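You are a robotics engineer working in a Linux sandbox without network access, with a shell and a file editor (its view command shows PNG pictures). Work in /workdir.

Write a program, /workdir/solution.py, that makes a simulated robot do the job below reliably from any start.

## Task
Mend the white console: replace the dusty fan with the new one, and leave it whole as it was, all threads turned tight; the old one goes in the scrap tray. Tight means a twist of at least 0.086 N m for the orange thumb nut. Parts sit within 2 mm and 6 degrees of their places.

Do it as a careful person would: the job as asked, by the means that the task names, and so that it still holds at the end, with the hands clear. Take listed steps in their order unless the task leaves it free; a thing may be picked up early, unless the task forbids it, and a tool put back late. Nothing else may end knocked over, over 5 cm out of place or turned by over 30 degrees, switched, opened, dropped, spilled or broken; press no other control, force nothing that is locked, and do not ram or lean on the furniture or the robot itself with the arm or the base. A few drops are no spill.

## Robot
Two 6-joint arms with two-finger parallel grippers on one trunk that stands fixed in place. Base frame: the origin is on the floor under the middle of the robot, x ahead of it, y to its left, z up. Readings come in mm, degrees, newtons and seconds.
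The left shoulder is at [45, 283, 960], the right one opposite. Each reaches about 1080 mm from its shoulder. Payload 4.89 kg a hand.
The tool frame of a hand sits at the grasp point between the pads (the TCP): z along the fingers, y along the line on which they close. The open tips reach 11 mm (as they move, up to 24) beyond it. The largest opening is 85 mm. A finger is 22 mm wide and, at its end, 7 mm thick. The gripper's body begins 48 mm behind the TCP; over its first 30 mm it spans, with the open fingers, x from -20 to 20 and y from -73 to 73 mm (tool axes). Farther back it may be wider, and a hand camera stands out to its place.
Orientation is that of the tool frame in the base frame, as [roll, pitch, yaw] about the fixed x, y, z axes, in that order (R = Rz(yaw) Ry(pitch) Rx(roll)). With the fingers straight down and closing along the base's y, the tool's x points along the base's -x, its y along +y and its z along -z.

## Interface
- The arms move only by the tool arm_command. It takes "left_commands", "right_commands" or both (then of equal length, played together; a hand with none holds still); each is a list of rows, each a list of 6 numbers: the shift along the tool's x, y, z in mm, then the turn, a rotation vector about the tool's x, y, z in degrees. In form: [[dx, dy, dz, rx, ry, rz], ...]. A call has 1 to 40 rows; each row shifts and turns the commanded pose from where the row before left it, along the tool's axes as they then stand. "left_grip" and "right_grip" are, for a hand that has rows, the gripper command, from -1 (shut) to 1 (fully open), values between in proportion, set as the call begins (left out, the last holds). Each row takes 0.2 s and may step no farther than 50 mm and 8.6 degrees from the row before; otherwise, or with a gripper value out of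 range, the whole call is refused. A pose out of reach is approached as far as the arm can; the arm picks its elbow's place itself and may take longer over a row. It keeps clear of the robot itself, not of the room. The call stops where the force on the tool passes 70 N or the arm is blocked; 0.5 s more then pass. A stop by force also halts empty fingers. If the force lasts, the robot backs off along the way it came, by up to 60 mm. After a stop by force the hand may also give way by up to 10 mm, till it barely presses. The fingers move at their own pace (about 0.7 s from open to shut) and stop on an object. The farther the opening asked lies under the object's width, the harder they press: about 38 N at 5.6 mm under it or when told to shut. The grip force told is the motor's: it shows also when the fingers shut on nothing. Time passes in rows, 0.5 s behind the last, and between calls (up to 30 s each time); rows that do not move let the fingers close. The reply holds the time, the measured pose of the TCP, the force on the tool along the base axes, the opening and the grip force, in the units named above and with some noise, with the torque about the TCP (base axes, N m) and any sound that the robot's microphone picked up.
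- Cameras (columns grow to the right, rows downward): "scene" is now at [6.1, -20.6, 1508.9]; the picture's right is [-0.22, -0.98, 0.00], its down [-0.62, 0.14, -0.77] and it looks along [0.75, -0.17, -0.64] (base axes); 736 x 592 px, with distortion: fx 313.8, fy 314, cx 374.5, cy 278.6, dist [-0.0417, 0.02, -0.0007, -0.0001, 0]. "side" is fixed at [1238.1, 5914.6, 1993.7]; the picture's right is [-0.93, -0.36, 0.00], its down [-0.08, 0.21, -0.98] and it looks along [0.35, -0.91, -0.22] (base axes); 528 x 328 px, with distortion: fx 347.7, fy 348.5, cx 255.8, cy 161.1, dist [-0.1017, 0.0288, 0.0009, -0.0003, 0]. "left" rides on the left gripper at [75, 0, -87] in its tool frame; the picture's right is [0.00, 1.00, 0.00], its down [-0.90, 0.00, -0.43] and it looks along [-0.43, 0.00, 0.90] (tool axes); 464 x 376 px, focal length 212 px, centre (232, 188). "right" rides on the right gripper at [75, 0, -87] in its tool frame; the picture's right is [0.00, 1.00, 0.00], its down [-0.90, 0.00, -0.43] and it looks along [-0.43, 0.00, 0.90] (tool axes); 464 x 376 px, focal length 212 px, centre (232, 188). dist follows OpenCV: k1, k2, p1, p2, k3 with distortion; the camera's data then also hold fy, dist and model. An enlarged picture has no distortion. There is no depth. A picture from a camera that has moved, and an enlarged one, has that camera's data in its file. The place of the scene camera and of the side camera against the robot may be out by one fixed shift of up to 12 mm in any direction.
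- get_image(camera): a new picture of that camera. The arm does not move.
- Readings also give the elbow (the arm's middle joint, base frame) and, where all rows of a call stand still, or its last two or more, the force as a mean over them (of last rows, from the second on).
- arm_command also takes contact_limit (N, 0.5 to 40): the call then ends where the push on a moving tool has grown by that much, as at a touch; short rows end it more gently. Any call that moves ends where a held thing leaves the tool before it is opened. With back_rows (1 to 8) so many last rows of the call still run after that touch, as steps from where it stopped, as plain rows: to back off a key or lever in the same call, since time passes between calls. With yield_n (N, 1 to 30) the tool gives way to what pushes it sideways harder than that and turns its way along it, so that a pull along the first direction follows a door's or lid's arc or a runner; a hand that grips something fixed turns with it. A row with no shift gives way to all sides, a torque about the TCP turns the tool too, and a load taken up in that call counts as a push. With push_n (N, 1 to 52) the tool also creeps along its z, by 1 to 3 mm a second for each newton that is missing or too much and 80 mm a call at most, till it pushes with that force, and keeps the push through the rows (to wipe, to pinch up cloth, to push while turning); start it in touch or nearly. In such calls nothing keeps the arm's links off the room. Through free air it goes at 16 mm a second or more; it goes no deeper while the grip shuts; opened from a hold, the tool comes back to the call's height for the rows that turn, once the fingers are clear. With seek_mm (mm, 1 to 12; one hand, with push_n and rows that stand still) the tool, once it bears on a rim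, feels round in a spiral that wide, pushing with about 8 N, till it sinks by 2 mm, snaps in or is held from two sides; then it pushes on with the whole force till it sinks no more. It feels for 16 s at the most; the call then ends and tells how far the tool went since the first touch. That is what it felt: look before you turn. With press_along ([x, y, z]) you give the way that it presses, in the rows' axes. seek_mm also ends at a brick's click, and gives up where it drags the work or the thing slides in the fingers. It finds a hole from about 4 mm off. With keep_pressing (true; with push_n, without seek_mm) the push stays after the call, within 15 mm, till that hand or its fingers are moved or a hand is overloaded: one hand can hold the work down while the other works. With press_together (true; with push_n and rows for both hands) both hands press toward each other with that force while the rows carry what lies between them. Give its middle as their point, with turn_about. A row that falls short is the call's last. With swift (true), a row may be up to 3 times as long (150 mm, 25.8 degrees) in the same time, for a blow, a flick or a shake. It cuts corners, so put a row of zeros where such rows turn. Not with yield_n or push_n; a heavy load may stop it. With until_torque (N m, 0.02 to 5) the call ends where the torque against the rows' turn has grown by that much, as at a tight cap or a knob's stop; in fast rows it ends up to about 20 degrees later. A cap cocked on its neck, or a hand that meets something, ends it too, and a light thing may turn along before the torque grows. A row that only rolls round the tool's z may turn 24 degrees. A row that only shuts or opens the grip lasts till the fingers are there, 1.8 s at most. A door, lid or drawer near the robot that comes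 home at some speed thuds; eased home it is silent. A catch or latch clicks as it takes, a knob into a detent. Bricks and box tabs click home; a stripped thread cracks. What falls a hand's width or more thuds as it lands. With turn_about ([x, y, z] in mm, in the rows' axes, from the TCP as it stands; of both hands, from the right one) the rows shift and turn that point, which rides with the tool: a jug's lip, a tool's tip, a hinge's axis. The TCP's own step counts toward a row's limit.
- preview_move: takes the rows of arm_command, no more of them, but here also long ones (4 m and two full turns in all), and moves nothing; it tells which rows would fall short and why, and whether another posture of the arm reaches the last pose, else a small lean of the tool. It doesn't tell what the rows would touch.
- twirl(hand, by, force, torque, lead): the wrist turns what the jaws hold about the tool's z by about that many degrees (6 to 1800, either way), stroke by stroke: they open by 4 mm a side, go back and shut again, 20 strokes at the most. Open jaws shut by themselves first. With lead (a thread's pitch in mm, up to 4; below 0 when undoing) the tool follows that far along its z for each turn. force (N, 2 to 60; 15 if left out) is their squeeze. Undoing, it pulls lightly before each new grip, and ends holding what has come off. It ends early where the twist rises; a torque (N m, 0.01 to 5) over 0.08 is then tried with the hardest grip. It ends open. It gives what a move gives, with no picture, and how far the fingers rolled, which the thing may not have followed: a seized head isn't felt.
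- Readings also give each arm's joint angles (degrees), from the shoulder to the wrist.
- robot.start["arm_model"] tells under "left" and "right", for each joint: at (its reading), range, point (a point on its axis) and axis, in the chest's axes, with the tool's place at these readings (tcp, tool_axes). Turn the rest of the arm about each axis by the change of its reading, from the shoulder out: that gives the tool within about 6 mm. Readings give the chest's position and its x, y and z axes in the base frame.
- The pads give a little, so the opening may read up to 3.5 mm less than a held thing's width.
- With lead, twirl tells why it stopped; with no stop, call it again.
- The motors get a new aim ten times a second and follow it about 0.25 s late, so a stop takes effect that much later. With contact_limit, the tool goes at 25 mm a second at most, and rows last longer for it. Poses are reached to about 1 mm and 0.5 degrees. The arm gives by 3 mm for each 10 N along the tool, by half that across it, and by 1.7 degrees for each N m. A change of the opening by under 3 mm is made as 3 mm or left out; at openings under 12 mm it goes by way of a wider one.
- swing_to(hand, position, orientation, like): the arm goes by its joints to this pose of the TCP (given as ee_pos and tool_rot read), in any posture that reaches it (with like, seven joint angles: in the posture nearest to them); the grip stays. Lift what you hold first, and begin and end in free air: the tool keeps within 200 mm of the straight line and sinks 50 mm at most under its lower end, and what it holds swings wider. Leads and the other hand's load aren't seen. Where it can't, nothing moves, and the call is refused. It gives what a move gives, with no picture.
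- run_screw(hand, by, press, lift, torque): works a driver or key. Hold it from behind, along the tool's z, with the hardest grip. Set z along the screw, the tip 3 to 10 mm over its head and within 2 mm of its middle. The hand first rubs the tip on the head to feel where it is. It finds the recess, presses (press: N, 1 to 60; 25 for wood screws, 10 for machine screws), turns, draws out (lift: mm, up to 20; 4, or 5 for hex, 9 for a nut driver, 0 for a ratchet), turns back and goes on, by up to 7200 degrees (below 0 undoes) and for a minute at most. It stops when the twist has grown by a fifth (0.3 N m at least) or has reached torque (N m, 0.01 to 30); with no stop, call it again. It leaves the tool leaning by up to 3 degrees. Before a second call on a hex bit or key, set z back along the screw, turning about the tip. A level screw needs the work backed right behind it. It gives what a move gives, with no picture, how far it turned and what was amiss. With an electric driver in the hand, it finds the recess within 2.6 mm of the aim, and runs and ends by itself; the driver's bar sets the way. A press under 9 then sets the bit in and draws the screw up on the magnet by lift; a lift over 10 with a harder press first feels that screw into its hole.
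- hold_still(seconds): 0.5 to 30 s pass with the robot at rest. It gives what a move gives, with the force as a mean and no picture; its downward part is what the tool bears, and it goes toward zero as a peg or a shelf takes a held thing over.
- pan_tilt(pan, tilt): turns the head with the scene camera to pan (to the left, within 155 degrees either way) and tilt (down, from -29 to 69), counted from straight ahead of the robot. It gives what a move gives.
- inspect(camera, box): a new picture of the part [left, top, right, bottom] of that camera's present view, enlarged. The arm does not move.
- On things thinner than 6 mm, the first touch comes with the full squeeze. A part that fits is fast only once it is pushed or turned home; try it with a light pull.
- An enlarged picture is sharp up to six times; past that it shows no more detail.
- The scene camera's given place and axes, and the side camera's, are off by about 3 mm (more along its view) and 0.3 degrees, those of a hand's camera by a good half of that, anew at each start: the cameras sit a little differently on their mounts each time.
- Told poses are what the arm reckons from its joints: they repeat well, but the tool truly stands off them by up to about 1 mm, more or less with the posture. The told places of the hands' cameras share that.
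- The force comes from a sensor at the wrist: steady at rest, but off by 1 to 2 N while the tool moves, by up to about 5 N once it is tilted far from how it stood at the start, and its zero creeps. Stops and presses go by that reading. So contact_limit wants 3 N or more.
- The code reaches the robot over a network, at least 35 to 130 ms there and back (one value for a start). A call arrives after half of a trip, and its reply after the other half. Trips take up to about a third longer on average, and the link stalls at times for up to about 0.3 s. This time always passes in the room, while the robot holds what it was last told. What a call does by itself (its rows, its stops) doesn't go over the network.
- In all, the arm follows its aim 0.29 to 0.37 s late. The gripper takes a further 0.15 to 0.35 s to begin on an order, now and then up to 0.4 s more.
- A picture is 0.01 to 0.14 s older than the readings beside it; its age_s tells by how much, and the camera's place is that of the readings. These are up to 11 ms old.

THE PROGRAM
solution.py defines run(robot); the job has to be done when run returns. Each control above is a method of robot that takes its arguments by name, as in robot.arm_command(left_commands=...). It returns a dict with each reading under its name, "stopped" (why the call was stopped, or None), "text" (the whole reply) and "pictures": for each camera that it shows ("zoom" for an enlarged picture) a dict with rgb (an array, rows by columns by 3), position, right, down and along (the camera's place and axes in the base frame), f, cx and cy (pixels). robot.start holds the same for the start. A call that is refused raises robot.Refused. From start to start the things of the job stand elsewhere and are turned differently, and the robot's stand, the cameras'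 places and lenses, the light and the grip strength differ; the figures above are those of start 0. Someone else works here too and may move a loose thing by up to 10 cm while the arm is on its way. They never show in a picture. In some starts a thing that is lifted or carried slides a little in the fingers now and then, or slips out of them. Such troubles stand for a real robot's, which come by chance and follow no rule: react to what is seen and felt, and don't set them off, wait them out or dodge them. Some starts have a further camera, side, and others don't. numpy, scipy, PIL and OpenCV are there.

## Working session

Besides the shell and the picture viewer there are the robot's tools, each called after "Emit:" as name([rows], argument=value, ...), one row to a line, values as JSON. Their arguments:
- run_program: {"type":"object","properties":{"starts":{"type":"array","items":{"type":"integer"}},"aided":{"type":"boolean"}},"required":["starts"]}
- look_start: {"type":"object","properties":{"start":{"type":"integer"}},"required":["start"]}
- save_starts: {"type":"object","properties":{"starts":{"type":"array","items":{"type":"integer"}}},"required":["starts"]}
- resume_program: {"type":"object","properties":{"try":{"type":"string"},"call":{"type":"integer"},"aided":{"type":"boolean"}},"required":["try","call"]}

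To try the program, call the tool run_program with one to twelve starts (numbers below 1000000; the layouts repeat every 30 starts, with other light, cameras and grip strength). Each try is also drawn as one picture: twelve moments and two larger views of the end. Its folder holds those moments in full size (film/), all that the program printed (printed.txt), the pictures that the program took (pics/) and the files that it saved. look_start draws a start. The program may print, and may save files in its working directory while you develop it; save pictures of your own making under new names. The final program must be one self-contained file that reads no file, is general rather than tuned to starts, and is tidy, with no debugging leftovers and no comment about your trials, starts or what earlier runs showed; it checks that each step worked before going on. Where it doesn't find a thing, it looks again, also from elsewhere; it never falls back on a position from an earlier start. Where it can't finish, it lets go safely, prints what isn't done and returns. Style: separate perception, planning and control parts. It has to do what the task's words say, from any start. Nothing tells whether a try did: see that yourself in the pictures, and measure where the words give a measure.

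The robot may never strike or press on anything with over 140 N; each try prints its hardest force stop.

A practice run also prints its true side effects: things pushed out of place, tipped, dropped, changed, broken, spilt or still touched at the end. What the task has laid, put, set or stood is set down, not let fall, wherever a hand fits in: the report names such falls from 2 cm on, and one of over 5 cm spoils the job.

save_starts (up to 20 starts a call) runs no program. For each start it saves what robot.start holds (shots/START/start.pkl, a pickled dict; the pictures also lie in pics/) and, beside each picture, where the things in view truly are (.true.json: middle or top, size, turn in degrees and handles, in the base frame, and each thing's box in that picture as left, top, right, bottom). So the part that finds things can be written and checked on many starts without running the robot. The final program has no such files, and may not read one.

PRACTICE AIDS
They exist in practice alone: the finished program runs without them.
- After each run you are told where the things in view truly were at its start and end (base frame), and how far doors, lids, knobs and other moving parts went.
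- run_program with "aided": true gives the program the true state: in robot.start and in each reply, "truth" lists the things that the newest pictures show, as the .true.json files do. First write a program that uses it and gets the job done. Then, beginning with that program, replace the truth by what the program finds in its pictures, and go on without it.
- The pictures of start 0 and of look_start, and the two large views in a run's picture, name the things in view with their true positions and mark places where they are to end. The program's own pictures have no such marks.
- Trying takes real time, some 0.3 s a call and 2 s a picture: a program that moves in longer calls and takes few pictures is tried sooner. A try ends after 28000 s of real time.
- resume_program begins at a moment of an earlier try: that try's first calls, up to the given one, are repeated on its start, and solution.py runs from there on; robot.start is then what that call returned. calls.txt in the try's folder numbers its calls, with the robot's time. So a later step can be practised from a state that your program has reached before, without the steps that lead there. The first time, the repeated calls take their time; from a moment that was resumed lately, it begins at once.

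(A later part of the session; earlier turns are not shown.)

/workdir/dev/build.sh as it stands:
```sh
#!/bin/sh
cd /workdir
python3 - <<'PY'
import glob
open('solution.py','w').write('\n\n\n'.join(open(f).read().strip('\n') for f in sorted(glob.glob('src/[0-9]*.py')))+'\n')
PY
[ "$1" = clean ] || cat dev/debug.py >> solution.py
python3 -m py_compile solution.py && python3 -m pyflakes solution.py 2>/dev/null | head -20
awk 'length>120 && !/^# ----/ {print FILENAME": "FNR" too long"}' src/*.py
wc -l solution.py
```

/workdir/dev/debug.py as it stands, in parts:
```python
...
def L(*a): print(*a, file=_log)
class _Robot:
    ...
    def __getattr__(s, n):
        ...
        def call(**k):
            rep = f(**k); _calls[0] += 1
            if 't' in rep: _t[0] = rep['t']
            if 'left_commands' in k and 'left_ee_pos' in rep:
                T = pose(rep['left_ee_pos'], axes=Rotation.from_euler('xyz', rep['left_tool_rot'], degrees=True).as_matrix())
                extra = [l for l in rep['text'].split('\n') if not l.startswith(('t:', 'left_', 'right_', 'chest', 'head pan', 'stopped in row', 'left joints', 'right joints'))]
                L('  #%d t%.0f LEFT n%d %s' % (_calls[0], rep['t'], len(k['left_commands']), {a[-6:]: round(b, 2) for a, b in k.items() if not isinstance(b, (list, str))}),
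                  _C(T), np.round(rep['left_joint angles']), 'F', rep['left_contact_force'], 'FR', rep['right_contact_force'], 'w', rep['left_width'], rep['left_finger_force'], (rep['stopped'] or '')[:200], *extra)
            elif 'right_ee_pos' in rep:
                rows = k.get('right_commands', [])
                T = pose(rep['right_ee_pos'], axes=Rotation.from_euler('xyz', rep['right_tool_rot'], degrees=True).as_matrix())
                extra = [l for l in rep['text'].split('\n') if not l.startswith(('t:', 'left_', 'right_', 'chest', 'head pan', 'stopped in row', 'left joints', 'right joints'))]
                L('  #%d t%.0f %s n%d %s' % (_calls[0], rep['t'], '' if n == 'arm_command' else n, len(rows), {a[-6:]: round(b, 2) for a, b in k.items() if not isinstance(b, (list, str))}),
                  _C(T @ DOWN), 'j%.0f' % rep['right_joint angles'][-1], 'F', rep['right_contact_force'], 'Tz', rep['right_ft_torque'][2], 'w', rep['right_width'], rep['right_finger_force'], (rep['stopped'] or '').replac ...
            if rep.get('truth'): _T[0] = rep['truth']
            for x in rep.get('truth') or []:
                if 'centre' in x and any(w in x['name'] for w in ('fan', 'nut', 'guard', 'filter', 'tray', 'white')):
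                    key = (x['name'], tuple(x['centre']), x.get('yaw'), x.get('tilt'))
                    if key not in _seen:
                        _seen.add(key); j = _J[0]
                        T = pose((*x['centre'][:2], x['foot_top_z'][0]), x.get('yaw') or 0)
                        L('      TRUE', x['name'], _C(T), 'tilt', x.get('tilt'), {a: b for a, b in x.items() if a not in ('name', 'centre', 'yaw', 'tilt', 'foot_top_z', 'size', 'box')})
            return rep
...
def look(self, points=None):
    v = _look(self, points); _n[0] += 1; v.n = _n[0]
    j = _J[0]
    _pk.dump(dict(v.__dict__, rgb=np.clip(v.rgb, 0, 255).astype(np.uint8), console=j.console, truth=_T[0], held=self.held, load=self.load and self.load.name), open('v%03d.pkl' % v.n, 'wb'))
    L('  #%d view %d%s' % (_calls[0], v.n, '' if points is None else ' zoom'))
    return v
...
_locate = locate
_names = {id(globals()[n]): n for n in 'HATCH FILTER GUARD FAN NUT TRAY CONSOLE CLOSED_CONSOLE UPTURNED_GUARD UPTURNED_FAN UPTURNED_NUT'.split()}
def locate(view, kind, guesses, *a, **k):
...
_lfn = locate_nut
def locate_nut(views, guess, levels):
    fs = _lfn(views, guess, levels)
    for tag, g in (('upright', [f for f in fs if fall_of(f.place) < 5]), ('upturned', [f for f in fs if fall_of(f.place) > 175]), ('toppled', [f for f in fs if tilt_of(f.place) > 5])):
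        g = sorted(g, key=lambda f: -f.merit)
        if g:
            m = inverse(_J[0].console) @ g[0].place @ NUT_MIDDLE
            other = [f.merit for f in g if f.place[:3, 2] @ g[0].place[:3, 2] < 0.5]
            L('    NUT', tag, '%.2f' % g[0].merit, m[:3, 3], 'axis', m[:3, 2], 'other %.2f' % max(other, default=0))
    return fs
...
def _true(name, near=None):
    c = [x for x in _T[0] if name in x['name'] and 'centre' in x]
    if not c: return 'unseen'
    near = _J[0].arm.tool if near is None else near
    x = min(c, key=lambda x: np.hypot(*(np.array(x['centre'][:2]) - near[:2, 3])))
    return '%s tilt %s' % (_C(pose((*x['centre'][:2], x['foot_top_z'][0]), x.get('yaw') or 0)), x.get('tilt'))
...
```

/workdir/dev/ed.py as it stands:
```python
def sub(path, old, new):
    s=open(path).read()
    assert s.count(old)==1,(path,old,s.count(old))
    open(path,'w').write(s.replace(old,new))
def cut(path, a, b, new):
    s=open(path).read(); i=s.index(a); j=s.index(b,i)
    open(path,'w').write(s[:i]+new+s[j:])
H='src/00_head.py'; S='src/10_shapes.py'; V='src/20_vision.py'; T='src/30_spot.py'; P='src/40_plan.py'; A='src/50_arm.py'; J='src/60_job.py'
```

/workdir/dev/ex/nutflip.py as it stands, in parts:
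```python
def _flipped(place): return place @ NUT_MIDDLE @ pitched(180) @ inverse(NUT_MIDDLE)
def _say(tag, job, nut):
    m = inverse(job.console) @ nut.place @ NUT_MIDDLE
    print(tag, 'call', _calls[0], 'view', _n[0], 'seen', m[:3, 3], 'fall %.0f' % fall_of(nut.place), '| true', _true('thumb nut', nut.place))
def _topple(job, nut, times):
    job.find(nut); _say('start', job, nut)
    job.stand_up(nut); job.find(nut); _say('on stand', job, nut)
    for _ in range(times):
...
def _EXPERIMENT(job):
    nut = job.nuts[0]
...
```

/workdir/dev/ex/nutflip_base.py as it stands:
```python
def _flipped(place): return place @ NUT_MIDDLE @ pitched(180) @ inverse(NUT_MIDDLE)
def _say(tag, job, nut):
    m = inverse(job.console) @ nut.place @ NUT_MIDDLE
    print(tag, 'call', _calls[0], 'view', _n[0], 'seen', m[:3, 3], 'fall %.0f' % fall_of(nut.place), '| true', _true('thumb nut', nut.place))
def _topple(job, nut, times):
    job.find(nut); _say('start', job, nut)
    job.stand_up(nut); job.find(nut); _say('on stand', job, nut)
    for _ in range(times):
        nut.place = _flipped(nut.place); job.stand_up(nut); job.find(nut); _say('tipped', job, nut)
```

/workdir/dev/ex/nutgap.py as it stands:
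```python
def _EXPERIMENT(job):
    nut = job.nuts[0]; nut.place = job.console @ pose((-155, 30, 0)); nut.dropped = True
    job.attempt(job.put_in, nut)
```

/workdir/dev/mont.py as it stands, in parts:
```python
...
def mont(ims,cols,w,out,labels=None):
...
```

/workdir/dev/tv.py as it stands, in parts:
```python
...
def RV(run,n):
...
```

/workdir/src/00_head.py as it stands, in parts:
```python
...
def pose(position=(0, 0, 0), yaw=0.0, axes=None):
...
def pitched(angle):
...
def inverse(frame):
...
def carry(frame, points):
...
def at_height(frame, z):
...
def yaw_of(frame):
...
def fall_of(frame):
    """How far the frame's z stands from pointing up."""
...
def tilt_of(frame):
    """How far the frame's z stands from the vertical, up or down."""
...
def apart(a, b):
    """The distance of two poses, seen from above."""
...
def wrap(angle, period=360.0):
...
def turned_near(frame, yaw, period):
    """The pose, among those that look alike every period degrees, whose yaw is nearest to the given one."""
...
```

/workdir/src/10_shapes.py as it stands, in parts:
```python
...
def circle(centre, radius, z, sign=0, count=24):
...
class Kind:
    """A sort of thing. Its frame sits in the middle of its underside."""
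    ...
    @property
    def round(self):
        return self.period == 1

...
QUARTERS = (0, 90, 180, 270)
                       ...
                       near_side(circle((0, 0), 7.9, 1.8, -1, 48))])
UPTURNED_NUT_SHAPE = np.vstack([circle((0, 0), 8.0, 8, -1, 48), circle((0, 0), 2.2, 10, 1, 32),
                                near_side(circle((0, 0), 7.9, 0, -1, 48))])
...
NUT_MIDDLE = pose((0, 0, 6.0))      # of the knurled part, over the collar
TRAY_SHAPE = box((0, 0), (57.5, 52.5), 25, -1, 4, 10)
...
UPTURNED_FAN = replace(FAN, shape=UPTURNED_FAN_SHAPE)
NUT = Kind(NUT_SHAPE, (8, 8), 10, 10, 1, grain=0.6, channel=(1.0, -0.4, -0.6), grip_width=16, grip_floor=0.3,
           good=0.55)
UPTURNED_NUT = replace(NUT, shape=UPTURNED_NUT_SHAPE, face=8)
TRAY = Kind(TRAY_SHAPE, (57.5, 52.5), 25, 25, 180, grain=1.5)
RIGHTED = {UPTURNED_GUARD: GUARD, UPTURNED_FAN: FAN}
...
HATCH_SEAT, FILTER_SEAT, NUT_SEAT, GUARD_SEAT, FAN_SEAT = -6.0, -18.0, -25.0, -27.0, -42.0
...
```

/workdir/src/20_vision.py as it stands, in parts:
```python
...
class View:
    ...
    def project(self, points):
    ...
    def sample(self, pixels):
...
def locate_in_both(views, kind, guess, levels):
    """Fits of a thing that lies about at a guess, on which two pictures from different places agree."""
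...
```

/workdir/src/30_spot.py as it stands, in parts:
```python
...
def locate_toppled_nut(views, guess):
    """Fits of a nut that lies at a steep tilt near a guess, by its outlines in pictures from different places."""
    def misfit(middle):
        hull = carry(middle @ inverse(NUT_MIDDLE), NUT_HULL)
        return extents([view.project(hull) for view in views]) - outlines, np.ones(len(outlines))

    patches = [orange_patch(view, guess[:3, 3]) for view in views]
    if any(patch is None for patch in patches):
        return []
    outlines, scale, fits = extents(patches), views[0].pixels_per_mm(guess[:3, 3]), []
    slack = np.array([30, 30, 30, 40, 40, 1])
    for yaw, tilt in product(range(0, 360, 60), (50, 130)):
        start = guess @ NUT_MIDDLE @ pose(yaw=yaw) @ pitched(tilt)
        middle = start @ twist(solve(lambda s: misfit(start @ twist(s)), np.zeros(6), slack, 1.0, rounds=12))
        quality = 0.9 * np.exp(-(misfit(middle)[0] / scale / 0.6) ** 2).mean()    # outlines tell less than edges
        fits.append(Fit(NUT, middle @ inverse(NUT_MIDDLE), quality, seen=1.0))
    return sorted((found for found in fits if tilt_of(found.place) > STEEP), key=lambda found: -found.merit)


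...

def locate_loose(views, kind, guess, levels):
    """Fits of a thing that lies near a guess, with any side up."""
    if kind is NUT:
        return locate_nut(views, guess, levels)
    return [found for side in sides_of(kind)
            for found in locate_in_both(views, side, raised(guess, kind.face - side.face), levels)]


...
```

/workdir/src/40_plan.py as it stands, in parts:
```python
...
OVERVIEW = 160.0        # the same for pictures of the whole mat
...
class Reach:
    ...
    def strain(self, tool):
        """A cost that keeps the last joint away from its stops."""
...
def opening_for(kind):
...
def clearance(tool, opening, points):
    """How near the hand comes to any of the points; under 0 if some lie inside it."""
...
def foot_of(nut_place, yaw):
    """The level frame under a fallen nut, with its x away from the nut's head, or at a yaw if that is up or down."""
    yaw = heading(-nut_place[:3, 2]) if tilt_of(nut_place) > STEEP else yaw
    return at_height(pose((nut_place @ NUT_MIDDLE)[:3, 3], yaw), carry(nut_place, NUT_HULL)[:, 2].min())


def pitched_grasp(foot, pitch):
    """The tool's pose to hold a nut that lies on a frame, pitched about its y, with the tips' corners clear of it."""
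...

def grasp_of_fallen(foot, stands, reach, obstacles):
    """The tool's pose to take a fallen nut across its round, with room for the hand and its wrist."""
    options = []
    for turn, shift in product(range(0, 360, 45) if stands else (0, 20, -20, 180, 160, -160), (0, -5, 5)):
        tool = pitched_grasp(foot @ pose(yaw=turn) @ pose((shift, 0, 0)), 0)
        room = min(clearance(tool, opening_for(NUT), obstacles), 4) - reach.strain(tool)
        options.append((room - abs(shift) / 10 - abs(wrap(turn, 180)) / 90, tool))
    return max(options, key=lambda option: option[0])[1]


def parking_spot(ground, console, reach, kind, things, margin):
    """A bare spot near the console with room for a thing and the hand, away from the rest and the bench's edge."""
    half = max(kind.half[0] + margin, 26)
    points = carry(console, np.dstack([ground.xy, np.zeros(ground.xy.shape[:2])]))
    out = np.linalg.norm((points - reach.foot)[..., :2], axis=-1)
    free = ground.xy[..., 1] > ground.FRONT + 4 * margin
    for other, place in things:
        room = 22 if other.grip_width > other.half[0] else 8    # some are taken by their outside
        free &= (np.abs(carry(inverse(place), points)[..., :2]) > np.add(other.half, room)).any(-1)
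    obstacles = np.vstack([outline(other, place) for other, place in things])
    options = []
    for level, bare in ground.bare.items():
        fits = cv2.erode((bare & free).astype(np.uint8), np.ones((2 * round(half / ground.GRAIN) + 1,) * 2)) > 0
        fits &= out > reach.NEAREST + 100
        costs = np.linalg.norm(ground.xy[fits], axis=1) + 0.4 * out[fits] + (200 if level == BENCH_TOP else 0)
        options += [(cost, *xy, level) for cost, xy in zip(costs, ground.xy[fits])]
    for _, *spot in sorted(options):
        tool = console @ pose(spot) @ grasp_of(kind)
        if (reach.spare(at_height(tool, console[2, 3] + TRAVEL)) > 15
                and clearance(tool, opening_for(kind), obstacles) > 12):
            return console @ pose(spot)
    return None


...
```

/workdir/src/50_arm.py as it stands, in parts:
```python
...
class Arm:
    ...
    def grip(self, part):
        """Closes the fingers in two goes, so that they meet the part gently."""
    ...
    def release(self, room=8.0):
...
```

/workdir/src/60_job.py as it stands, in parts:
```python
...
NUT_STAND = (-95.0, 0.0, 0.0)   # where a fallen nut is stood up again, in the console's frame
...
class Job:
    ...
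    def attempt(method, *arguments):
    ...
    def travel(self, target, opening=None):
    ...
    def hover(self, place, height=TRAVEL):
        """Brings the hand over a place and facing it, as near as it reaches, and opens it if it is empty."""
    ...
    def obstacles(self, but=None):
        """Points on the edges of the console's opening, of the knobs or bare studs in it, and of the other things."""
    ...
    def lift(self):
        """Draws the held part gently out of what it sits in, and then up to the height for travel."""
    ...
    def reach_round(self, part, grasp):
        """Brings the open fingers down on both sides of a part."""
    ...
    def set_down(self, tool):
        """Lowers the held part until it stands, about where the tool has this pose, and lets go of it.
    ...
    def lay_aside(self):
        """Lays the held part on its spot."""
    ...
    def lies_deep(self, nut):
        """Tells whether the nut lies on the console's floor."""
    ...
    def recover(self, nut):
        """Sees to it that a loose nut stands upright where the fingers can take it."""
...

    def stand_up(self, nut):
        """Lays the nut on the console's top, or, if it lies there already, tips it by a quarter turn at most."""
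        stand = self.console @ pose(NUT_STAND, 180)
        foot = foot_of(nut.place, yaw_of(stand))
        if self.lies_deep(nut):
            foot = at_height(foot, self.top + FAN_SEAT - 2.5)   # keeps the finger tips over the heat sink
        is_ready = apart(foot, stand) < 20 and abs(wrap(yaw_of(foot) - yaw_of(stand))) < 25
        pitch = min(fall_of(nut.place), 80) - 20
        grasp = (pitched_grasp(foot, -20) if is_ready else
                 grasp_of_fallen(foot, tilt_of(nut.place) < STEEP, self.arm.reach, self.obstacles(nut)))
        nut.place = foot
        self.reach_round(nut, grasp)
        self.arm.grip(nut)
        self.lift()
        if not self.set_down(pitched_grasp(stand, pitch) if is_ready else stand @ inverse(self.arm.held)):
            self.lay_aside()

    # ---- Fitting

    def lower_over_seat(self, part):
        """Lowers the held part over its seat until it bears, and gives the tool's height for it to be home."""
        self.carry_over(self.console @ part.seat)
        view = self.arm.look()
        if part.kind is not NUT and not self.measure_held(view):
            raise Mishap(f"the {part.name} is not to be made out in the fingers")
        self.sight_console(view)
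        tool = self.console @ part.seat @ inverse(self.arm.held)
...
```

```bash
cd /workdir; cat > /tmp/e.py <<'EOF'
exec(open('dev/ed.py').read())
cut(S,'UPTURNED_NUT_SHAPE =','NUT_HULL','')
sub(S,'UPTURNED_NUT = replace(NUT, shape=UPTURNED_NUT_SHAPE, face=8)\n','')
cut(T,'def locate_nut','def locate_loose','''def shows_collar(view, place):
    """Tells whether a standing nut, seen from straight above, has the ring of shade that lies round its collar."""
    inner, ring, outer = (np.median(view.sample(view.project(carry(place, circle((0, 0), radius, 9)[None, :, :3]))))
                          for radius in (3.6, 5.6, 7.0))
    return ring < 0.94 * min(inner, outer)


def locate_nut(views, guess, levels):
    """Fits of a nut that lies near a guess: upright, upside down or toppled. The first view is from above."""
    toppled = locate_toppled_nut(views, guess)
    outlined = [pose((found.place @ NUT_MIDDLE)[:3, 3]) @ inverse(NUT_MIDDLE) for found in toppled[:1]]
    guesses = [guess, *[place for place in outlined if np.linalg.norm((place - guess)[:3, 3]) > 10]]
    standing = [found for place in guesses for found in locate_in_both(views, NUT, place, levels)]
    for found in standing:
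        if shows_collar(views[0], found.place):
            found.place = found.place @ NUT_MIDDLE @ pitched(180) @ inverse(NUT_MIDDLE)
    return standing + toppled


''')
sub(T,'''    inner, ring, outer = (np.median(view.sample(view.project(carry(place, circle((0, 0), radius, 9)[None, :, :3]))))
                          for radius in (3.6, 5.6, 7.0))
''','''    rings = np.array([circle((0, 0), radius, 9)[:, :3] for radius in (3.6, 5.6, 7.0)])
    inner, ring, outer = np.median(view.sample(view.project(carry(place, rings)))[..., 0], axis=1)
''')
s=open('dev/debug.py').read().replace(' UPTURNED_NUT','');open('dev/debug.py','w').write(s)
EOF
python3 /tmp/e.py;  python3 dev/t13.py '049_start8[0-3]' '05[1-3]_*' | paste - - - -; CALL=419 python3 dev/resume.py 049_start84 11 dev/ex/nutgap.py; grep -n "fit v3[0-9] \|TRUE.*fan\|TRUE.*guard" runs/052_start84/log.txt | tail -5; cat runs/052_start84/calls.txt | sed -n '1,3p;270,285p'
```

```text
049_start80 42 0.90 0.00 0.61 	049_start80 47 0.97 0.32 0.63 	049_start80 50 0.97 0.00 0.57 	049_start80 52 0.95 0.00 0.73 
049_start80 56 0.96 0.31 0.58 	049_start81 39 0.97 0.15 0.59 	049_start81 44 0.88 0.19 0.60 	049_start82 39 0.98 0.00 0.56 
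049_start82 44 0.91 0.15 0.56 	049_start83 42 0.98 0.00 0.57 	049_start83 47 0.96 0.00 0.55 	051_start84 1 0.94 0.30 0.55 
051_start84 3 0.92 0.00 0.73 	051_start84 5 0.27 0.00 0.77 <<<	051_start84 7 0.45 0.87 0.74 <<<	051_start84 9 0.28 0.21 0.78 <<<
051_start84 11 0.97 0.05 0.70 	051_start84 13 0.94 0.00 0.72 	052_start84 1 0.93 0.00 0.62 	052_start84 5 0.92 0.00 0.59 
052_start84 9 0.97 0.00 0.70 	052_start84 13 0.93 0.00 0.53 	052_start84 17 0.33 0.80 0.80 <<<	052_start84 32 0.46 0.87 0.79 <<<
053_start84 2 0.46 0.92 0.63 <<<	053_start84 4 0.24 0.92 0.73 <<<	053_start84 6 0.28 0.00 0.79 <<<	053_start84 8 0.98 0.00 0.71 
1950 solution.py
try 049_start84 call 419
398:    fit v37 UPTURNED_NUT [-21.53  42.08 -45.31] y-0.02 t0.13 vs guess [-0.31 -0.27 -0.   -0.    0.   -0.02] q [0.95, 0.46] seen 0.80 0.0s
421:    fit v38 NUT [-21.01  42.34 -46.15] y-2.72 t0.13 vs guess [ 0.17  0.26 -0.    0.   -0.   -2.72] q [0.95, 0.36] seen 0.57 0.0s
422:    fit v39 NUT [-21.98  42.28 -46.15] y-2.37 t0.13 vs guess [-0.8   0.21 -0.    0.    0.   -2.37] q [0.79, 0.38] seen 0.77 0.0s
423:    fit v38 UPTURNED_NUT [-21.    42.34 -46.15] y-0.13 t0.12 vs guess [ 0.18  0.27 -0.    0.   -0.   -0.13] q [0.88, 0.38] seen 0.62 0.0s
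424:    fit v39 UPTURNED_NUT [-21.12  42.29 -46.15] y0.19 t0.13 vs guess [0.06 0.21 0.   0.   0.   0.19] q [0.94, 0.49] seen 0.80 0.0s
1 1.6 s arm_command
2 4.5 s arm_command
3 7.8 s arm_command
270 565.9 s arm_command
271 570.7 s arm_command
272 572.8 s arm_command
273 574.0 s arm_command
274 575.4 s arm_command
275 577.1 s arm_command
276 578.6 s arm_command
277 580.4 s arm_command
278 582.0 s arm_command
279 584.6 s arm_command
280 586.4 s arm_command
281 586.6 s get_image
282 588.0 s arm_command
283 588.1 s get_image
284 590.4 s arm_command
285 590.5 s inspect
```

```bash
cd /workdir; cat > dev/ex/nutgap.py <<'EOF'
def _EXPERIMENT(job):
    nut = job.nuts[0]; arm = job.arm
    for u, v, yaw in ((-15, 41, 90), (41, -10, 0)):
        job.attempt(job.take, nut)
        job.travel(job.console @ pose((u, v, -20), yaw) @ inverse(arm.held))
        arm.release(); nut.dropped = True; nut.seated = False
        job.hover(job.console, OVERVIEW); arm.look()
        t, c = _t[0], _calls[0]
        print('DROP', u, v, 'call', c, '->', _true('thumb nut', nut.place)); L('DROP')
        job.attempt(job.take, nut)
        print('    back in %.0fs, %d calls' % (_t[0] - t, _calls[0] - c), _true('thumb nut'))
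    job.attempt(job.put_in, nut)
EOF
python3 dev/resume.py 049_start84 11 dev/ex/nutgap.py
```

```text
1950 solution.py
try 049_start84 call 265
```

Emit:
resume_program(try="049_start84", call=265, aided=true)

```text
start 84: the program ran to its end; ended at 1691 s after 546 calls; force stops 0; side effects: none; picture: runs/054_start84/film.png
truly, at the start (base frame, mm): new fan middle [489.0, 105.0, 757.0], turned 17.0 degrees; fan hatch middle [746.0, -4.0, 821.0], turned -45.0 degrees; scrap top [661.0, 216.0, 754.0], turned -45.0 degrees; yellow small plug middle [569.0, 358.0, 749.0], turned 135.0 degrees; blue flat plug middle [548.0, 391.0, 749.0], turned 135.0 degrees; scrap tray middle [661.0, 216.0, 762.0], turned -45.0 degrees; purple small plug middle [513.0, 410.0, 749.0], turned 135.0 degrees; red flat plug middle [493.0, 443.0, 749.0], turned 135.0 degrees; green small plug middle [459.0, 463.0, 749.0], turned 135.0 degrees; white console middle [746.0, -4.0, 784.0], turned -45.0 degrees; yellow lead middle [669.0, 458.0, 747.0]; blue lead middle [649.0, 492.0, 747.0]; purple lead middle [613.0, 510.0, 747.0]; lead mat middle [617.0, 514.0, 742.0], turned -45.0 degrees; red lead middle [594.0, 544.0, 747.0]; console work board middle [767.0, 18.0, 749.0], turned -45.0 degrees
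truly, at the end (base frame, mm): new fan middle [746.0, -4.0, 783.0], turned 45.0 degrees; fan guard middle [746.0, -3.0, 796.0], turned -45.0 degrees; dust filter middle [397.0, 252.0, 747.0], turned -45.0 degrees; orange thumb nut middle [710.0, -4.0, 798.0], turned 5.0 degrees; orange thumb nut middle [781.0, -4.0, 798.0], turned 12.0 degrees; fan hatch middle [907.0, -209.0, 759.0], turned -45.0 degrees; dusty fan middle [661.0, 217.0, 761.0], turned -45.0 degrees; scrap top [661.0, 216.0, 754.0], turned -45.0 degrees; white console middle [746.0, -4.0, 784.0], turned -45.0 degrees; console work board middle [767.0, 18.0, 749.0], turned -45.0 degrees; scrap tray middle [661.0, 216.0, 762.0], turned -45.0 degrees; green lead middle [559.0, 563.0, 747.0]; green small plug middle [459.0, 463.0, 749.0], turned 135.0 degrees; console leaflet middle [939.0, 357.0, 873.0], turned -40.0 degrees
DROP -15 41 call 281 -> [-14.03  39.37 -45.69] y41.13 t0.11 tilt 0
Setback: the new fan slipped out of the fingers.
    back in 509s, 245 calls [-159.2   -84.04   27.7 ] y100.14 t0.14 tilt 1
DROP 41 -10 call 531 -> [ 42.81 -17.26 -45.62] y111.14 t0.14 tilt 0
    back in 448s, 218 calls [-159.45  -84.34   23.66] y112.19 t0.13 tilt 2
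time 1691.1 calls 811 views 84
```

```bash
cd /workdir; cat dev/ex/nutflip_base.py > dev/ex/nutside.py; cat >> dev/ex/nutside.py <<'EOF'
def _lay(job, nut, place):
    foot = foot_of(nut.place, 0); grasp = grasp_of_fallen(foot, False, job.arm.reach, job.obstacles(nut)); nut.place = foot
    job.reach_round(nut, grasp); job.arm.grip(nut); job.lift(); job.set_down(place @ inverse(job.arm.held)); nut.dropped = True
    job.hover(job.console, OVERVIEW); job.arm.look()
def _EXPERIMENT(job):
    nut = job.nuts[0]
    for place in (job.spots[nut] @ pose(yaw=70), job.console @ pose((-16, 14, NUT_SEAT), 30)):
        _topple(job, nut, 1)
        _lay(job, nut, place); t, c = _t[0], _calls[0]; L('DROP'); print('laid', _true('thumb nut', nut.place))
        job.attempt(job.take, nut); print('    back in %.0fs, %d calls' % (_t[0] - t, _calls[0] - c), _true('thumb nut'))
        job.lay_aside()
    job.attempt(job.put_in, nut)
EOF
for s in 78 81 82 83 89; do grep -m1 "   console" runs/049_start$s/log.txt; done;  python3 dev/resume.py 049_start78 11 dev/ex/nutside.py
```

```text
   console [ 425.52 -529.78  818.12] y-89.86 t0.04 cam [ 0.12 -0.86  2.31  0.13  0.02  0.01] bal [1.26 1.29 1.34]
   console [ 425.37 -479.55  817.82] y-90.03 t0.08 cam [ 1.45  0.24  1.08  0.11 -0.04 -0.03] bal [0.91 0.92 1.02]
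   console [ 425.21 -528.87  817.72] y-89.87 t0.02 cam [-0.72 -0.41 -0.26  0.11  0.02  0.01] bal [1.05 1.06 1.06]
   console [ 781.33 -109.11  817.81] y-44.85 t0.04 cam [ 0.52 -1.52  5.11 -0.1  -0.1  -0.05] bal [1.12 1.17 1.19]
   console [ 780.94 -109.49  817.3 ] y-44.98 t0.04 cam [ 1.74  0.82  3.31  0.02  0.   -0.02] bal [1.03 1.06 1.1 ]
1950 solution.py
try 049_start78 call 271
```

Emit:
resume_program(try="049_start78", call=271, aided=true)

```text
start 78: the program ran to its end; ended at 833 s after 178 calls; force stops 0; side effects: none; picture: runs/055_start78/film.png
truly, at the start (base frame, mm): new fan middle [311.0, -298.0, 757.0], turned -33.0 degrees; fan hatch middle [425.0, -530.0, 821.0], turned -90.0 degrees; scrap top [520.0, -315.0, 754.0], turned -90.0 degrees; white console middle [425.0, -530.0, 784.0], turned -90.0 degrees; console work board middle [455.0, -530.0, 749.0], turned -90.0 degrees; purple small plug middle [553.0, -73.0, 749.0], turned 90.0 degrees; scrap tray middle [520.0, -315.0, 762.0], turned -90.0 degrees; red flat plug middle [562.0, -35.0, 749.0], turned 90.0 degrees; green small plug middle [552.0, 3.0, 749.0], turned 90.0 degrees; blue flat plug middle [564.0, -111.0, 749.0], turned 90.0 degrees; yellow small plug middle [556.0, -149.0, 749.0], turned 90.0 degrees
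truly, at the end (base frame, mm): new fan middle [424.0, -529.0, 783.0], turned 0.0 degrees; fan guard middle [424.0, -529.0, 796.0], turned -90.0 degrees; dust filter middle [394.0, -790.0, 757.0], turned -90.0 degrees; orange thumb nut middle [436.0, -516.0, 800.0], turned -150.0 degrees; orange thumb nut middle [449.0, -554.0, 798.0], turned -167.0 degrees; fan hatch middle [380.0, -90.0, 749.0], turned -90.0 degrees; dusty fan middle [519.0, -314.0, 761.0], turned -90.0 degrees; scrap top [520.0, -315.0, 754.0], turned -90.0 degrees; white console middle [424.0, -529.0, 784.0], turned -90.0 degrees; console work board middle [455.0, -530.0, 749.0], turned -90.0 degrees; scrap tray middle [520.0, -315.0, 762.0], turned -90.0 degrees; console leaflet middle [744.0, -430.0, 873.0], turned -96.0 degrees
start call 275 view 2 seen [-167.92  -27.67  -62.67] fall 0 | true [-168.    -27.5   -68.02] y-25.06 t0.05 tilt 0
on stand call 293 view 4 seen [-95.35  -0.45   6.12] fall 0 | true [-95.    -0.52  -0.01] y-23.06 t0.05 tilt 0
tipped call 311 view 6 seen [-97.87  -0.57   7.37] fall 87 | true [-96.99  -0.52  -3.01] y-90.06 t0.05 tilt 90
laid [ -0.05  -0.51 131.02] y-90.06 t0.05 tilt 90
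    back in 0s, 0 calls [ -0.05  -0.51 131.02] y-90.06 t0.05 tilt 90
start call 335 view 10 seen [-167.38  -27.    -61.61] fall 94 | true [-167.    -27.5   -71.02] y-90.06 t0.05 tilt 90
on stand call 352 view 12 seen [-94.91   0.07   6.8 ] fall 94 | true [-95.99   0.48  -3.01] y89.94 t0.05 tilt 90
tipped call 370 view 14 seen [-96.03  -0.35   6.7 ] fall 89 | true [-94.99  -0.52  -3.01] y-90.06 t0.05 tilt 90
laid [-12.97  11.37 -27.99] y-60.06 t0.05 tilt 90
Setback: something is in the way of the fingers at the first nut.
Setback: something is in the way of the fingers at the first nut.
Setback: something is in the way of the fingers at the first nut.
Setback: something is in the way of the fingers at the first nut.
Setback: something is in the way of the fingers at the first nut.
Setback: something is in the way of the fingers at the first nut.
Setback: something is in the way of the fingers at the first nut.
Stopped: something is in the way of the fingers at the first nut. Not done: experiment.
time 832.7 calls 449 views 30
```

```bash
cd /workdir; grep -v "fit v" runs/055_start78/log.txt | cut -c1-200 | awk '/#311 /{f=1} /#326 /{f=0} /#376 /{f=1} /#400 /{f=0} f'; python3 - <<'EOF'
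exec(open('dev/tv.py').read())
ims=[];L=[]
for n in (15,17,18,20):
    v=RV('055',n); ims.append(np.clip(255*(v.rgb[:,:,::-1]/255)**.7,0,255).astype(np.uint8)); L.append(f'{n}')
mont(ims,2,600,'dev/t.png',L)
EOF
```

```text
  #311 view 6 zoom
    NUT upright 0.22 [-99.82  -0.47   7.86] axis [-0.  0.  1.] other 0.00
    NUT toppled 0.68 [-97.87  -0.57   7.37] axis [-1.   -0.    0.06] other 0.60
  #312 t607  n3 {'t_grip': -0.36} [-98.22  -0.07  49.79] y0.04 t0.19 j67 F [0.2, -0.1, -0.1] Tz -0.01 w 27.1 0.0 
  #313 t608  n3 {'_limit': 6} [-97.71  -0.28  40.49] y0.04 t0.38 j66 F [0.3, -0.4, 0.7] Tz -0.01 w 27.1 0.0 
  #314 t610  n6 {'_limit': 6} [-97.81  -0.69  27.49] y0.04 t0.38 j66 F [0.5, -0.2, 0.7] Tz -0.01 w 27.1 0.0 
  #315 t611  n1 {'t_grip': -0.59} [-98.01  -0.69  26.29] y0.04 t0.38 j66 F [0.3, -0.4, 0.8] Tz 0.0 w 17.3 0.1 
  #316 t612  n1 {'t_grip': -1.0} [-98.01  -0.69  26.29] y0.04 t0.38 j66 F [0.2, -0.3, 0.9] Tz 0.0 w 14.9 34.3 
      TRUE orange thumb nut [-96.99  -0.52  -3.01] y-90.06 t0.05 tilt 90 {}
  #317 t614  n5 {'_limit': 9.6} [-97.91  -0.68  37.19] y0.04 t0.38 j66 F [0.2, -0.2, -0.3] Tz -0.03 w 14.9 34.1 
      TRUE orange thumb nut [-97.    -1.51   7.99] y-90.06 t0.05 tilt 90 {}
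  #318 t615  n2 {} [-98.02  -0.57  50.29] y0.04 t0.38 j66 F [0.1, -0.3, -0.4] Tz -0.02 w 14.9 33.8 
      TRUE orange thumb nut [-97.    -0.5   20.99] y-90.06 t0.05 tilt 90 {}
set_down  t615 #318
  #319 t618  n12 {} [-166.02  -27.75  -11.12] y70.14 t0.46 j6 F [0.2, -0.3, 0.6] Tz -0.01 w 14.9 33.4 
      TRUE orange thumb nut [-166.01  -27.47  -40.02] y-20.06 t0.05 tilt 90 {}
  #320 t620  n18 {'_limit': 4.0} [-166.12  -27.56  -26.02] y70.04 t0.46 j6 F [0.4, 0.0, 0.4] Tz -0.02 w 14.9 33.9 stopped in row 8 touch
      TRUE orange thumb nut [-166.    -27.49  -55.02] y-20.06 t0.05 tilt 90 {}
  #321 t622  n3 {} [-165.95  -27.8    49.98] y70.14 t0.46 j6 F [-0.1, -0.3, -0.3] Tz -0.03 w 14.9 33.9 
      TRUE orange thumb nut [-166.03  -27.42   20.98] y-20.06 t0.05 tilt 90 {}
  #322 t624  n11 {} [ -0.86   0.12 160.42] y0.14 t0.23 j53 F [0.4, 0.1, 0.0] Tz -0.02 w 14.9 33.8 
      TRUE orange thumb nut [ -0.05  -0.51 131.02] y-90.06 t0.05 tilt 90 {}
      TRUE dust filter [261.   -30.97 -67.84] y-0.06 t0.05 tilt 0 {}
  #323 view 7
DROP
take first nut t624 #323
lay_aside  t624 #323
  #324 t627  n7 {} [-166.74  -27.2    49.18] y0.14 t0.23 j76 F [0.4, -0.4, 0.5] Tz -0.01 w 14.9 33.7 
      TRUE orange thumb nut [-166.03  -27.42   19.98] y-90.06 t0.05 tilt 90 {}
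set_down  t627 #324
  #325 t628  n4 {} [-167.62  -26.85  -11.02] y0.14 t0.60 j76 F [0.6, 0.0, 0.6] Tz -0.02 w 14.9 33.7 
      TRUE orange thumb nut [-167.01  -27.47  -40.02] y-89.06 t0.05 tilt 90 {}
  #376 t708  n5 {'_limit': 9.6} [-96.31   0.02  36.79] y0.44 t0.17 j66 F [0.5, -0.4, 0.2] Tz -0.02 w 14.9 33.6 
      TRUE orange thumb nut [-95.    -0.51   6.99] y-90.06 t0.05 tilt 90 {}
  #377 t710  n2 {} [-96.41   0.33  50.19] y0.44 t0.17 j66 F [0.6, -0.6, -0.3] Tz -0.02 w 14.9 33.7 
      TRUE orange thumb nut [-95.    -0.5   20.99] y-90.06 t0.05 tilt 90 {}
set_down  t710 #377
  #378 t711  n6 {} [-15.79  12.82  33.01] y30.04 t0.05 j26 F [0.6, -0.4, 0.8] Tz -0.01 w 14.9 33.7 
      TRUE orange thumb nut [-14.98  13.4    4.01] y-60.06 t0.05 tilt 90 {}
  #379 t714  n18 {'_limit': 4.0} [-16.08  13.3    7.61] y30.04 t0.05 j26 F [0.6, -0.6, 1.2] Tz -0.01 w 14.9 33.7 stopped in row 12 touch
      TRUE orange thumb nut [-14.97  13.37 -21.99] y-60.06 t0.05 tilt 90 {}
  #380 t716  n1 {'t_grip': -0.36} [-16.08  13.3    7.61] y30.04 t0.05 j26 F [0.7, -0.5, 0.7] Tz -0.01 w 26.9 0.1 
      TRUE orange thumb nut [-12.97  11.37 -27.99] y-60.06 t0.05 tilt 90 {}
  #381 t717  n2 {} [-15.9   13.43  37.51] y30.04 t0.05 j26 F [0.3, -0.5, -0.3] Tz -0.03 w 26.9 0.1 
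  #382 t718  n2 {} [-15.8   13.44  49.91] y30.04 t0.05 j26 F [0.7, -0.4, -0.2] Tz -0.02 w 26.9 0.1 
  #383 t720  n6 {'t_grip': 1.0} [ -0.16  -0.08 159.82] y-0.26 t0.18 j53 F [0.5, -0.2, -0.3] Tz -0.03 w 85.2 0.0 
  #384 view 15
DROP
take first nut t720 #384
find first nut t720 #384
  #385 t721  n3 {'t_grip': 1.0} [-15.64  13.33 159.91] y0.24 t0.28 j56 F [0.1, -0.9, 0.4] Tz -0.02 w 85.2 0.1 
  #386 view 16
examine first nut t721 #386
  #387 t724  n8 {'t_grip': 1.0} [ 39.14 -41.92  49.88] y-45.26 t0.31 j88 F [0.6, -0.4, 0.4] Tz -0.02 w 85.2 0.1 
  #388 view 17 zoom
  #389 t726  n4 {'t_grip': 1.0} [-13.1   10.94  50.31] y-44.76 t0.44 j100 F [0.2, -0.7, 0.2] Tz -0.02 w 85.2 0.0 
  #390 view 18 zoom
    NUT upright 0.26 [-11.66  12.31 -17.63] axis [-0.  0.  1.] other 0.00
    NUT toppled 0.63 [-14.24  11.63 -17.17] axis [-0.85 -0.52 -0.08] other 0.53
recover first nut t726 #390
stand_up first nut t726 #390
  #391 t730  n14 {'t_grip': -0.36} [-14.9   11.64  50.31] y51.24 t0.05 j4 F [0.2, -0.7, 0.3] Tz -0.02 w 27.1 0.0 
  #392 t732  n9 {'_limit': 6} [-13.09  10.91  15.91] y51.24 t0.13 j4 F [0.2, -0.5, 0.7] Tz -0.01 w 27.1 0.0 
  #393 t734  n3 {} [-14.49  11.51  15.61] y51.24 t0.05 j4 F [0.2, -0.5, 0.5] Tz -0.02 w 27.1 0.0 
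  #394 t735  n6 {'_limit': 6} [-14.49  11.3    6.81] y51.24 t0.05 j4 F [0.6, -0.7, 1.6] Tz 0.0 w 27.1 0.1 stopped in row 6 touch
!! stand_up Mishap something is in the way of the fingers at the first nut
!! recover Mishap something is in the way of the fingers at the first nut
!! take Mishap something is in the way of the fingers at the first nut
take first nut t735 #394
find first nut t735 #394
examine first nut t735 #394
  #395 t736  n2 {} [-14.    11.74  49.81] y51.24 t0.05 j4 F [0.9, -0.4, 0.1] Tz -0.01 w 27.1 0.0 
  #396 t740  n14 {'t_grip': 1.0} [ 38.64 -41.22  50.08] y-44.76 t0.32 j88 F [0.5, -0.1, 0.2] Tz -0.02 w 85.2 0.1 
  #397 view 19 zoom
  #398 t741  n4 {'t_grip': 1.0} [-14.1   11.74  49.51] y-45.26 t0.33 j101 F [0.3, -0.4, 0.7] Tz -0.02 w 85.2 0.0 
  #399 view 20 zoom
    NUT upright 0.27 [-15.55  10.69 -17.79] axis [-0.  0.  1.] other 0.00
    NUT toppled 0.70 [-14.27  11.6  -17.32] axis [-0.85 -0.52 -0.1 ] other 0.56
recover first nut t741 #399
stand_up first nut t741 #399
```

View /workdir/dev/t.png

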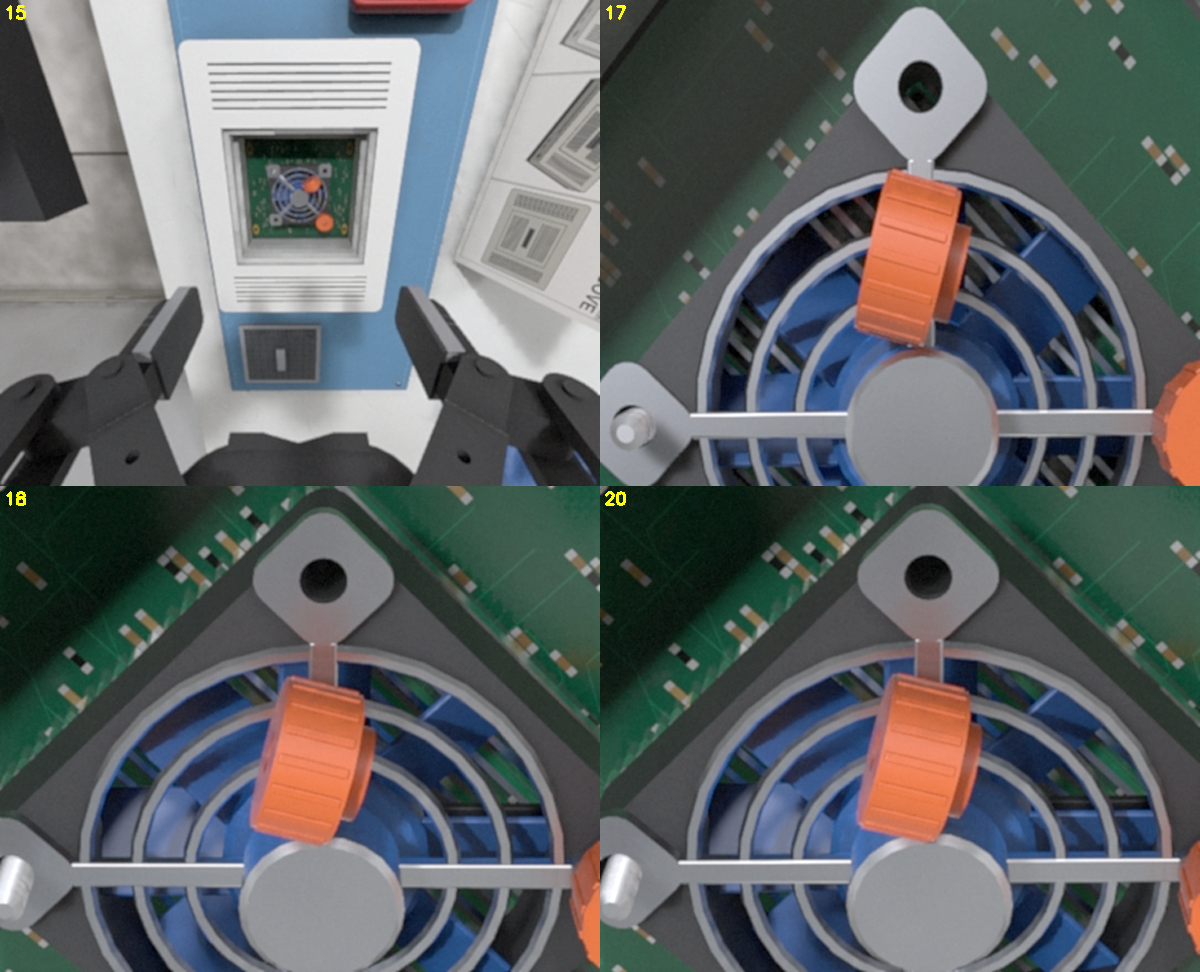

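```bash
cd /workdir; grep -n "is NUT\|is not NUT" src/*.py; cat > /tmp/e.py <<'EOF'
exec(open('dev/ed.py').read())
import glob,re
sub(S,'TRAY = Kind(TRAY_SHAPE','NUT_BY_ENDS = replace(NUT, grip_width=10)\nTRAY = Kind(TRAY_SHAPE')
sub(T,"quality = 0.9 * np.exp(-(misfit(middle)[0] / scale / 0.6) ** 2).mean()    #","quality = 0.85 * np.exp(-(misfit(middle)[0] / scale / 0.9) ** 2).mean()   #")
cut(P,'def grasp_of_fallen','def parking_spot','''def grasp_of_fallen(foot, reach, obstacles):
    """The quarter turn from a fallen nut's foot, and the tool's pose, that leave most room for the hand."""
    options = []
    for quarter, turn, shift in product(QUARTERS, (0, 20, -20), (0, -5, 5)):
        tool = pitched_grasp(foot @ pose(yaw=quarter + turn) @ pose((shift, 0, 0)), 0)
        room = min(clearance(tool, opening_for(NUT), obstacles), 4) - reach.strain(tool)
        options.append((room - abs(shift) / 10 - abs(turn) / 40 - quarter % 180 / 90, quarter, tool))
    return max(options, key=lambda option: option[0])[1:]


''')
cut(J,'    def stand_up','    # ---- Fitting','''    def stand_up(self, nut):
        """Lays the nut on the console's top, or, if it lies there already, tips it by a quarter turn at most."""
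        stand = self.console @ pose(NUT_STAND, 180)
        foot = foot_of(nut.place, yaw_of(stand))
        if apart(foot, stand) < 20 and abs(wrap(yaw_of(foot) - yaw_of(stand))) < 25:
            pitch = min(fall_of(nut.place), 80) - 20
            self.take_fallen(nut, foot, pitched_grasp(foot, -20))
            target = pitched_grasp(stand, pitch)
        else:
            if self.lies_deep(nut):
                foot = at_height(foot, self.top + FAN_SEAT - 2.5)   # keeps the finger tips over the heat sink
            quarter, grasp = grasp_of_fallen(foot, self.arm.reach, self.obstacles(nut))
            if quarter % 180 and tilt_of(nut.place) > 45:
                nut.kind = NUT_BY_ENDS
            self.take_fallen(nut, foot @ pose(yaw=quarter), grasp)
            target = stand @ pose(yaw=quarter) @ inverse(self.arm.held)
        if not self.set_down(target):
            self.lay_aside()

    def take_fallen(self, nut, place, grasp):
        nut.place = place
        self.reach_round(nut, grasp)
        self.arm.grip(nut)
        self.lift()

''')
for f in glob.glob('src/*.py'):
    s=open(f).read()
    s=re.sub(r'(\w+(?:\.kind)?) is not NUT\b',r'not \1.round',s); s=re.sub(r'(\w+(?:\.kind)?) is NUT\b',r'\1.round',s)
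    s=s.replace('.round','.is_nut').replace('np.is_nut','np.round').replace('def round(self)','def is_nut(self)')
    open(f,'w').write(s)
s=open('dev/debug.py').read().replace(' UPTURNED_FAN',' UPTURNED_FAN NUT_BY_ENDS');open('dev/debug.py','w').write(s)
EOF
cp -r src /tmp/src_before; python3 /tmp/e.py; grep -n "is_nut" src/*.py; dev/build.sh
```

```text
src/30_spot.py:118:    if kind is NUT:
src/40_plan.py:128:    if kind is NUT:
src/60_job.py:170:        if tilted and part.kind is not NUT:
src/60_job.py:172:        places = [other.place for other in self.nuts if part.kind is NUT and other is not part]
src/60_job.py:241:        found = part.best_of(view, locate(view, part.kind, [part.place], 3, 4, LYING if part.kind is NUT else FREE))
src/60_job.py:268:            if part.kind is NUT:
src/60_job.py:271:        if part.seated and part.kind is NUT:
src/60_job.py:295:            self.arm.settle(above, 0.45 if part.kind is NUT else 1.0)
src/60_job.py:302:        part.place = turned_near(place, yaw_of(part.place), 180) if part.kind is not NUT else place
src/60_job.py:341:        if part.kind is not NUT:
src/60_job.py:461:        if part.kind is not NUT and not self.measure_held(view):
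src/60_job.py:472:        if part.kind is NUT:
src/60_job.py:488:        if part.kind is NUT:
src/10_shapes.py:73:    def is_nut(self):
src/20_vision.py:349:    if not kind.is_nut:
src/20_vision.py:359:    swing, slack = (0, LYING) if kind.is_nut else (10, TILTED)
src/20_vision.py:364:        if kind.is_nut:      # a nut is too small for its size in one picture to tell its height
src/30_spot.py:118:    if kind.is_nut:
src/40_plan.py:128:    if kind.is_nut:
src/60_job.py:170:        if tilted and not part.kind.is_nut:
src/60_job.py:172:        places = [other.place for other in self.nuts if part.kind.is_nut and other is not part]
src/60_job.py:241:        found = part.best_of(view, locate(view, part.kind, [part.place], 3, 4, LYING if part.kind.is_nut else FREE))
src/60_job.py:268:            if part.kind.is_nut:
src/60_job.py:271:        if part.seated and part.kind.is_nut:
src/60_job.py:295:            self.arm.settle(above, 0.45 if part.kind.is_nut else 1.0)
src/60_job.py:302:        part.place = turned_near(place, yaw_of(part.place), 180) if not part.kind.is_nut else place
src/60_job.py:341:        if not part.kind.is_nut:
src/60_job.py:469:        if not part.kind.is_nut and not self.measure_held(view):
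src/60_job.py:480:        if part.kind.is_nut:
src/60_job.py:496:        if part.kind.is_nut:
1959 solution.py
```

```bash
cd /workdir; sed -i 's/foot = foot_of(nut.place, 0); grasp = grasp_of_fallen(foot, False, job.arm.reach, job.obstacles(nut)); nut.place = foot/foot = foot_of(nut.place, 0); grasp = pitched_grasp(foot, 0); nut.place = foot/; s/job.spots\[nut\] @ pose(yaw=70)/job.spots[job.nuts[1]] @ pose(yaw=70)/' dev/ex/nutside.py; python3 - <<'EOF'
exec(open('dev/ed.py').read())
sub(J,"        part.place = turned_near(place, yaw_of(part.place), 180) if not part.kind.is_nut else place","        part.place = place if part.kind.is_nut else turned_near(place, yaw_of(part.place), 180)")
EOF
python3 dev/resume.py 049_start78 11 dev/ex/nutside.py
```

```text
1959 solution.py
try 049_start78 call 271
```

Emit:
resume_program(try="049_start78", call=271, aided=true)

```text
start 78: the program ran to its end; ended at 1022 s after 284 calls; force stops 0; side effects: none; picture: runs/056_start78/film.png
truly, at the start (base frame, mm): new fan middle [311.0, -298.0, 757.0], turned -33.0 degrees; fan hatch middle [425.0, -530.0, 821.0], turned -90.0 degrees; scrap top [520.0, -315.0, 754.0], turned -90.0 degrees; white console middle [425.0, -530.0, 784.0], turned -90.0 degrees; console work board middle [455.0, -530.0, 749.0], turned -90.0 degrees; purple small plug middle [553.0, -73.0, 749.0], turned 90.0 degrees; scrap tray middle [520.0, -315.0, 762.0], turned -90.0 degrees; red flat plug middle [562.0, -35.0, 749.0], turned 90.0 degrees; green small plug middle [552.0, 3.0, 749.0], turned 90.0 degrees; blue flat plug middle [564.0, -111.0, 749.0], turned 90.0 degrees; yellow small plug middle [556.0, -149.0, 749.0], turned 90.0 degrees
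truly, at the end (base frame, mm): new fan middle [424.0, -529.0, 783.0], turned 0.0 degrees; fan guard middle [424.0, -529.0, 796.0], turned -90.0 degrees; dust filter middle [394.0, -790.0, 757.0], turned -90.0 degrees; orange thumb nut middle [399.0, -504.0, 798.0], turned -172.0 degrees; orange thumb nut middle [449.0, -554.0, 798.0], turned -168.0 degrees; fan hatch middle [380.0, -90.0, 749.0], turned -90.0 degrees; dusty fan middle [520.0, -314.0, 761.0], turned -90.0 degrees; scrap top [520.0, -315.0, 754.0], turned -90.0 degrees; white console middle [424.0, -529.0, 784.0], turned -90.0 degrees; console work board middle [455.0, -530.0, 749.0], turned -90.0 degrees; scrap tray middle [520.0, -315.0, 762.0], turned -90.0 degrees; console leaflet middle [744.0, -430.0, 873.0], turned -96.0 degrees
start call 275 view 2 seen [-168.07  -27.71  -61.04] fall 0 | true [-168.    -27.5   -68.02] y-25.06 t0.05 tilt 0
on stand call 292 view 4 seen [-94.38  -0.17   5.9 ] fall 0 | true [-94.    -0.52  -0.01] y-25.06 t0.05 tilt 0
tipped call 311 view 6 seen [-96.57   0.32   7.94] fall 90 | true [-94.99   0.48  -3.01] y-91.06 t0.05 tilt 90
laid [-222.98  -15.44  -71.05] y-20.06 t0.05 tilt 90
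    back in 89s, 55 calls [-100.01   -0.49   23.99] y156.94 t0.05 tilt 1
start call 390 view 16 seen [-167.47  -27.32  -61.73] fall 0 | true [-167.    -27.5   -68.02] y157.94 t0.05 tilt 0
on stand call 407 view 18 seen [-94.53  -0.24   6.06] fall 0 | true [-94.    -0.52  -0.01] y156.94 t0.05 tilt 0
tipped call 424 view 20 seen [-96.69   0.18   7.66] fall 89 | true [-95.99  -0.52  -3.01] y89.94 t0.05 tilt 90
laid [-13.97  13.37 -27.99] y119.94 t0.05 tilt 90
    back in 82s, 52 calls [-101.     -0.49   22.98] y-22.06 t0.05 tilt 0
time 1022.3 calls 555 views 33
```

```bash
cd /workdir; cat dev/ex/nutflip_base.py > dev/ex/nutflip.py; cat >> dev/ex/nutflip.py <<'EOF'
def _EXPERIMENT(job):
    nut = job.nuts[0]
    _topple(job, nut, 2)
    job.recover(nut); _say('recovered', job, nut)
    job.attempt(job.put_in, nut)
EOF
python3 dev/resume.py 049_start83 11 dev/ex/nutflip.py; grep -h "   console" runs/04[19]_*/log.txt | awk '{print $3,$4,$5,$6}' | sort | uniq | cut -c1-40 | paste - - - -
```

```text
1959 solution.py
try 049_start83 call 281
-2.37 817.8 ] y-45.11	-2.8 818.42] y-45.09 t0.04	-3.65 817.62] y-45.03 t0.11	-38.41 818.31] y-45.11 t0.12
-38.99 817.11] y-44.90 t0.16	-39.34 817.7 ] y-44.90	31.72 818. ] y-44.88	31.94 817.8 ] y-45.01
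424.95 -479.95 817.71] y-90.19	425.21 -528.87 817.72] y-89.87	425.37 -479.55 817.82] y-90.03	425.52 -529.78 818.12] y-89.86
710.4 -110.03 817.8 ]	710.99 -109.71 818.02] y-45.10	745.88 -145.12 818.71] y-45.06	745.98 -144.63 818.01] y-44.88
746.28 -144.71 817.62] y-45.11	747.4 -145.8 818.2] y-45.05	780.94 -109.49 817.3 ]	781.08 -109.53 818.1 ]
781.23 -110.13 817.9 ]	781.33 -109.11 817.81] y-44.85	781.39 -180.2 817.81] y-45.17	852.35 -110.13 817.8 ]
```

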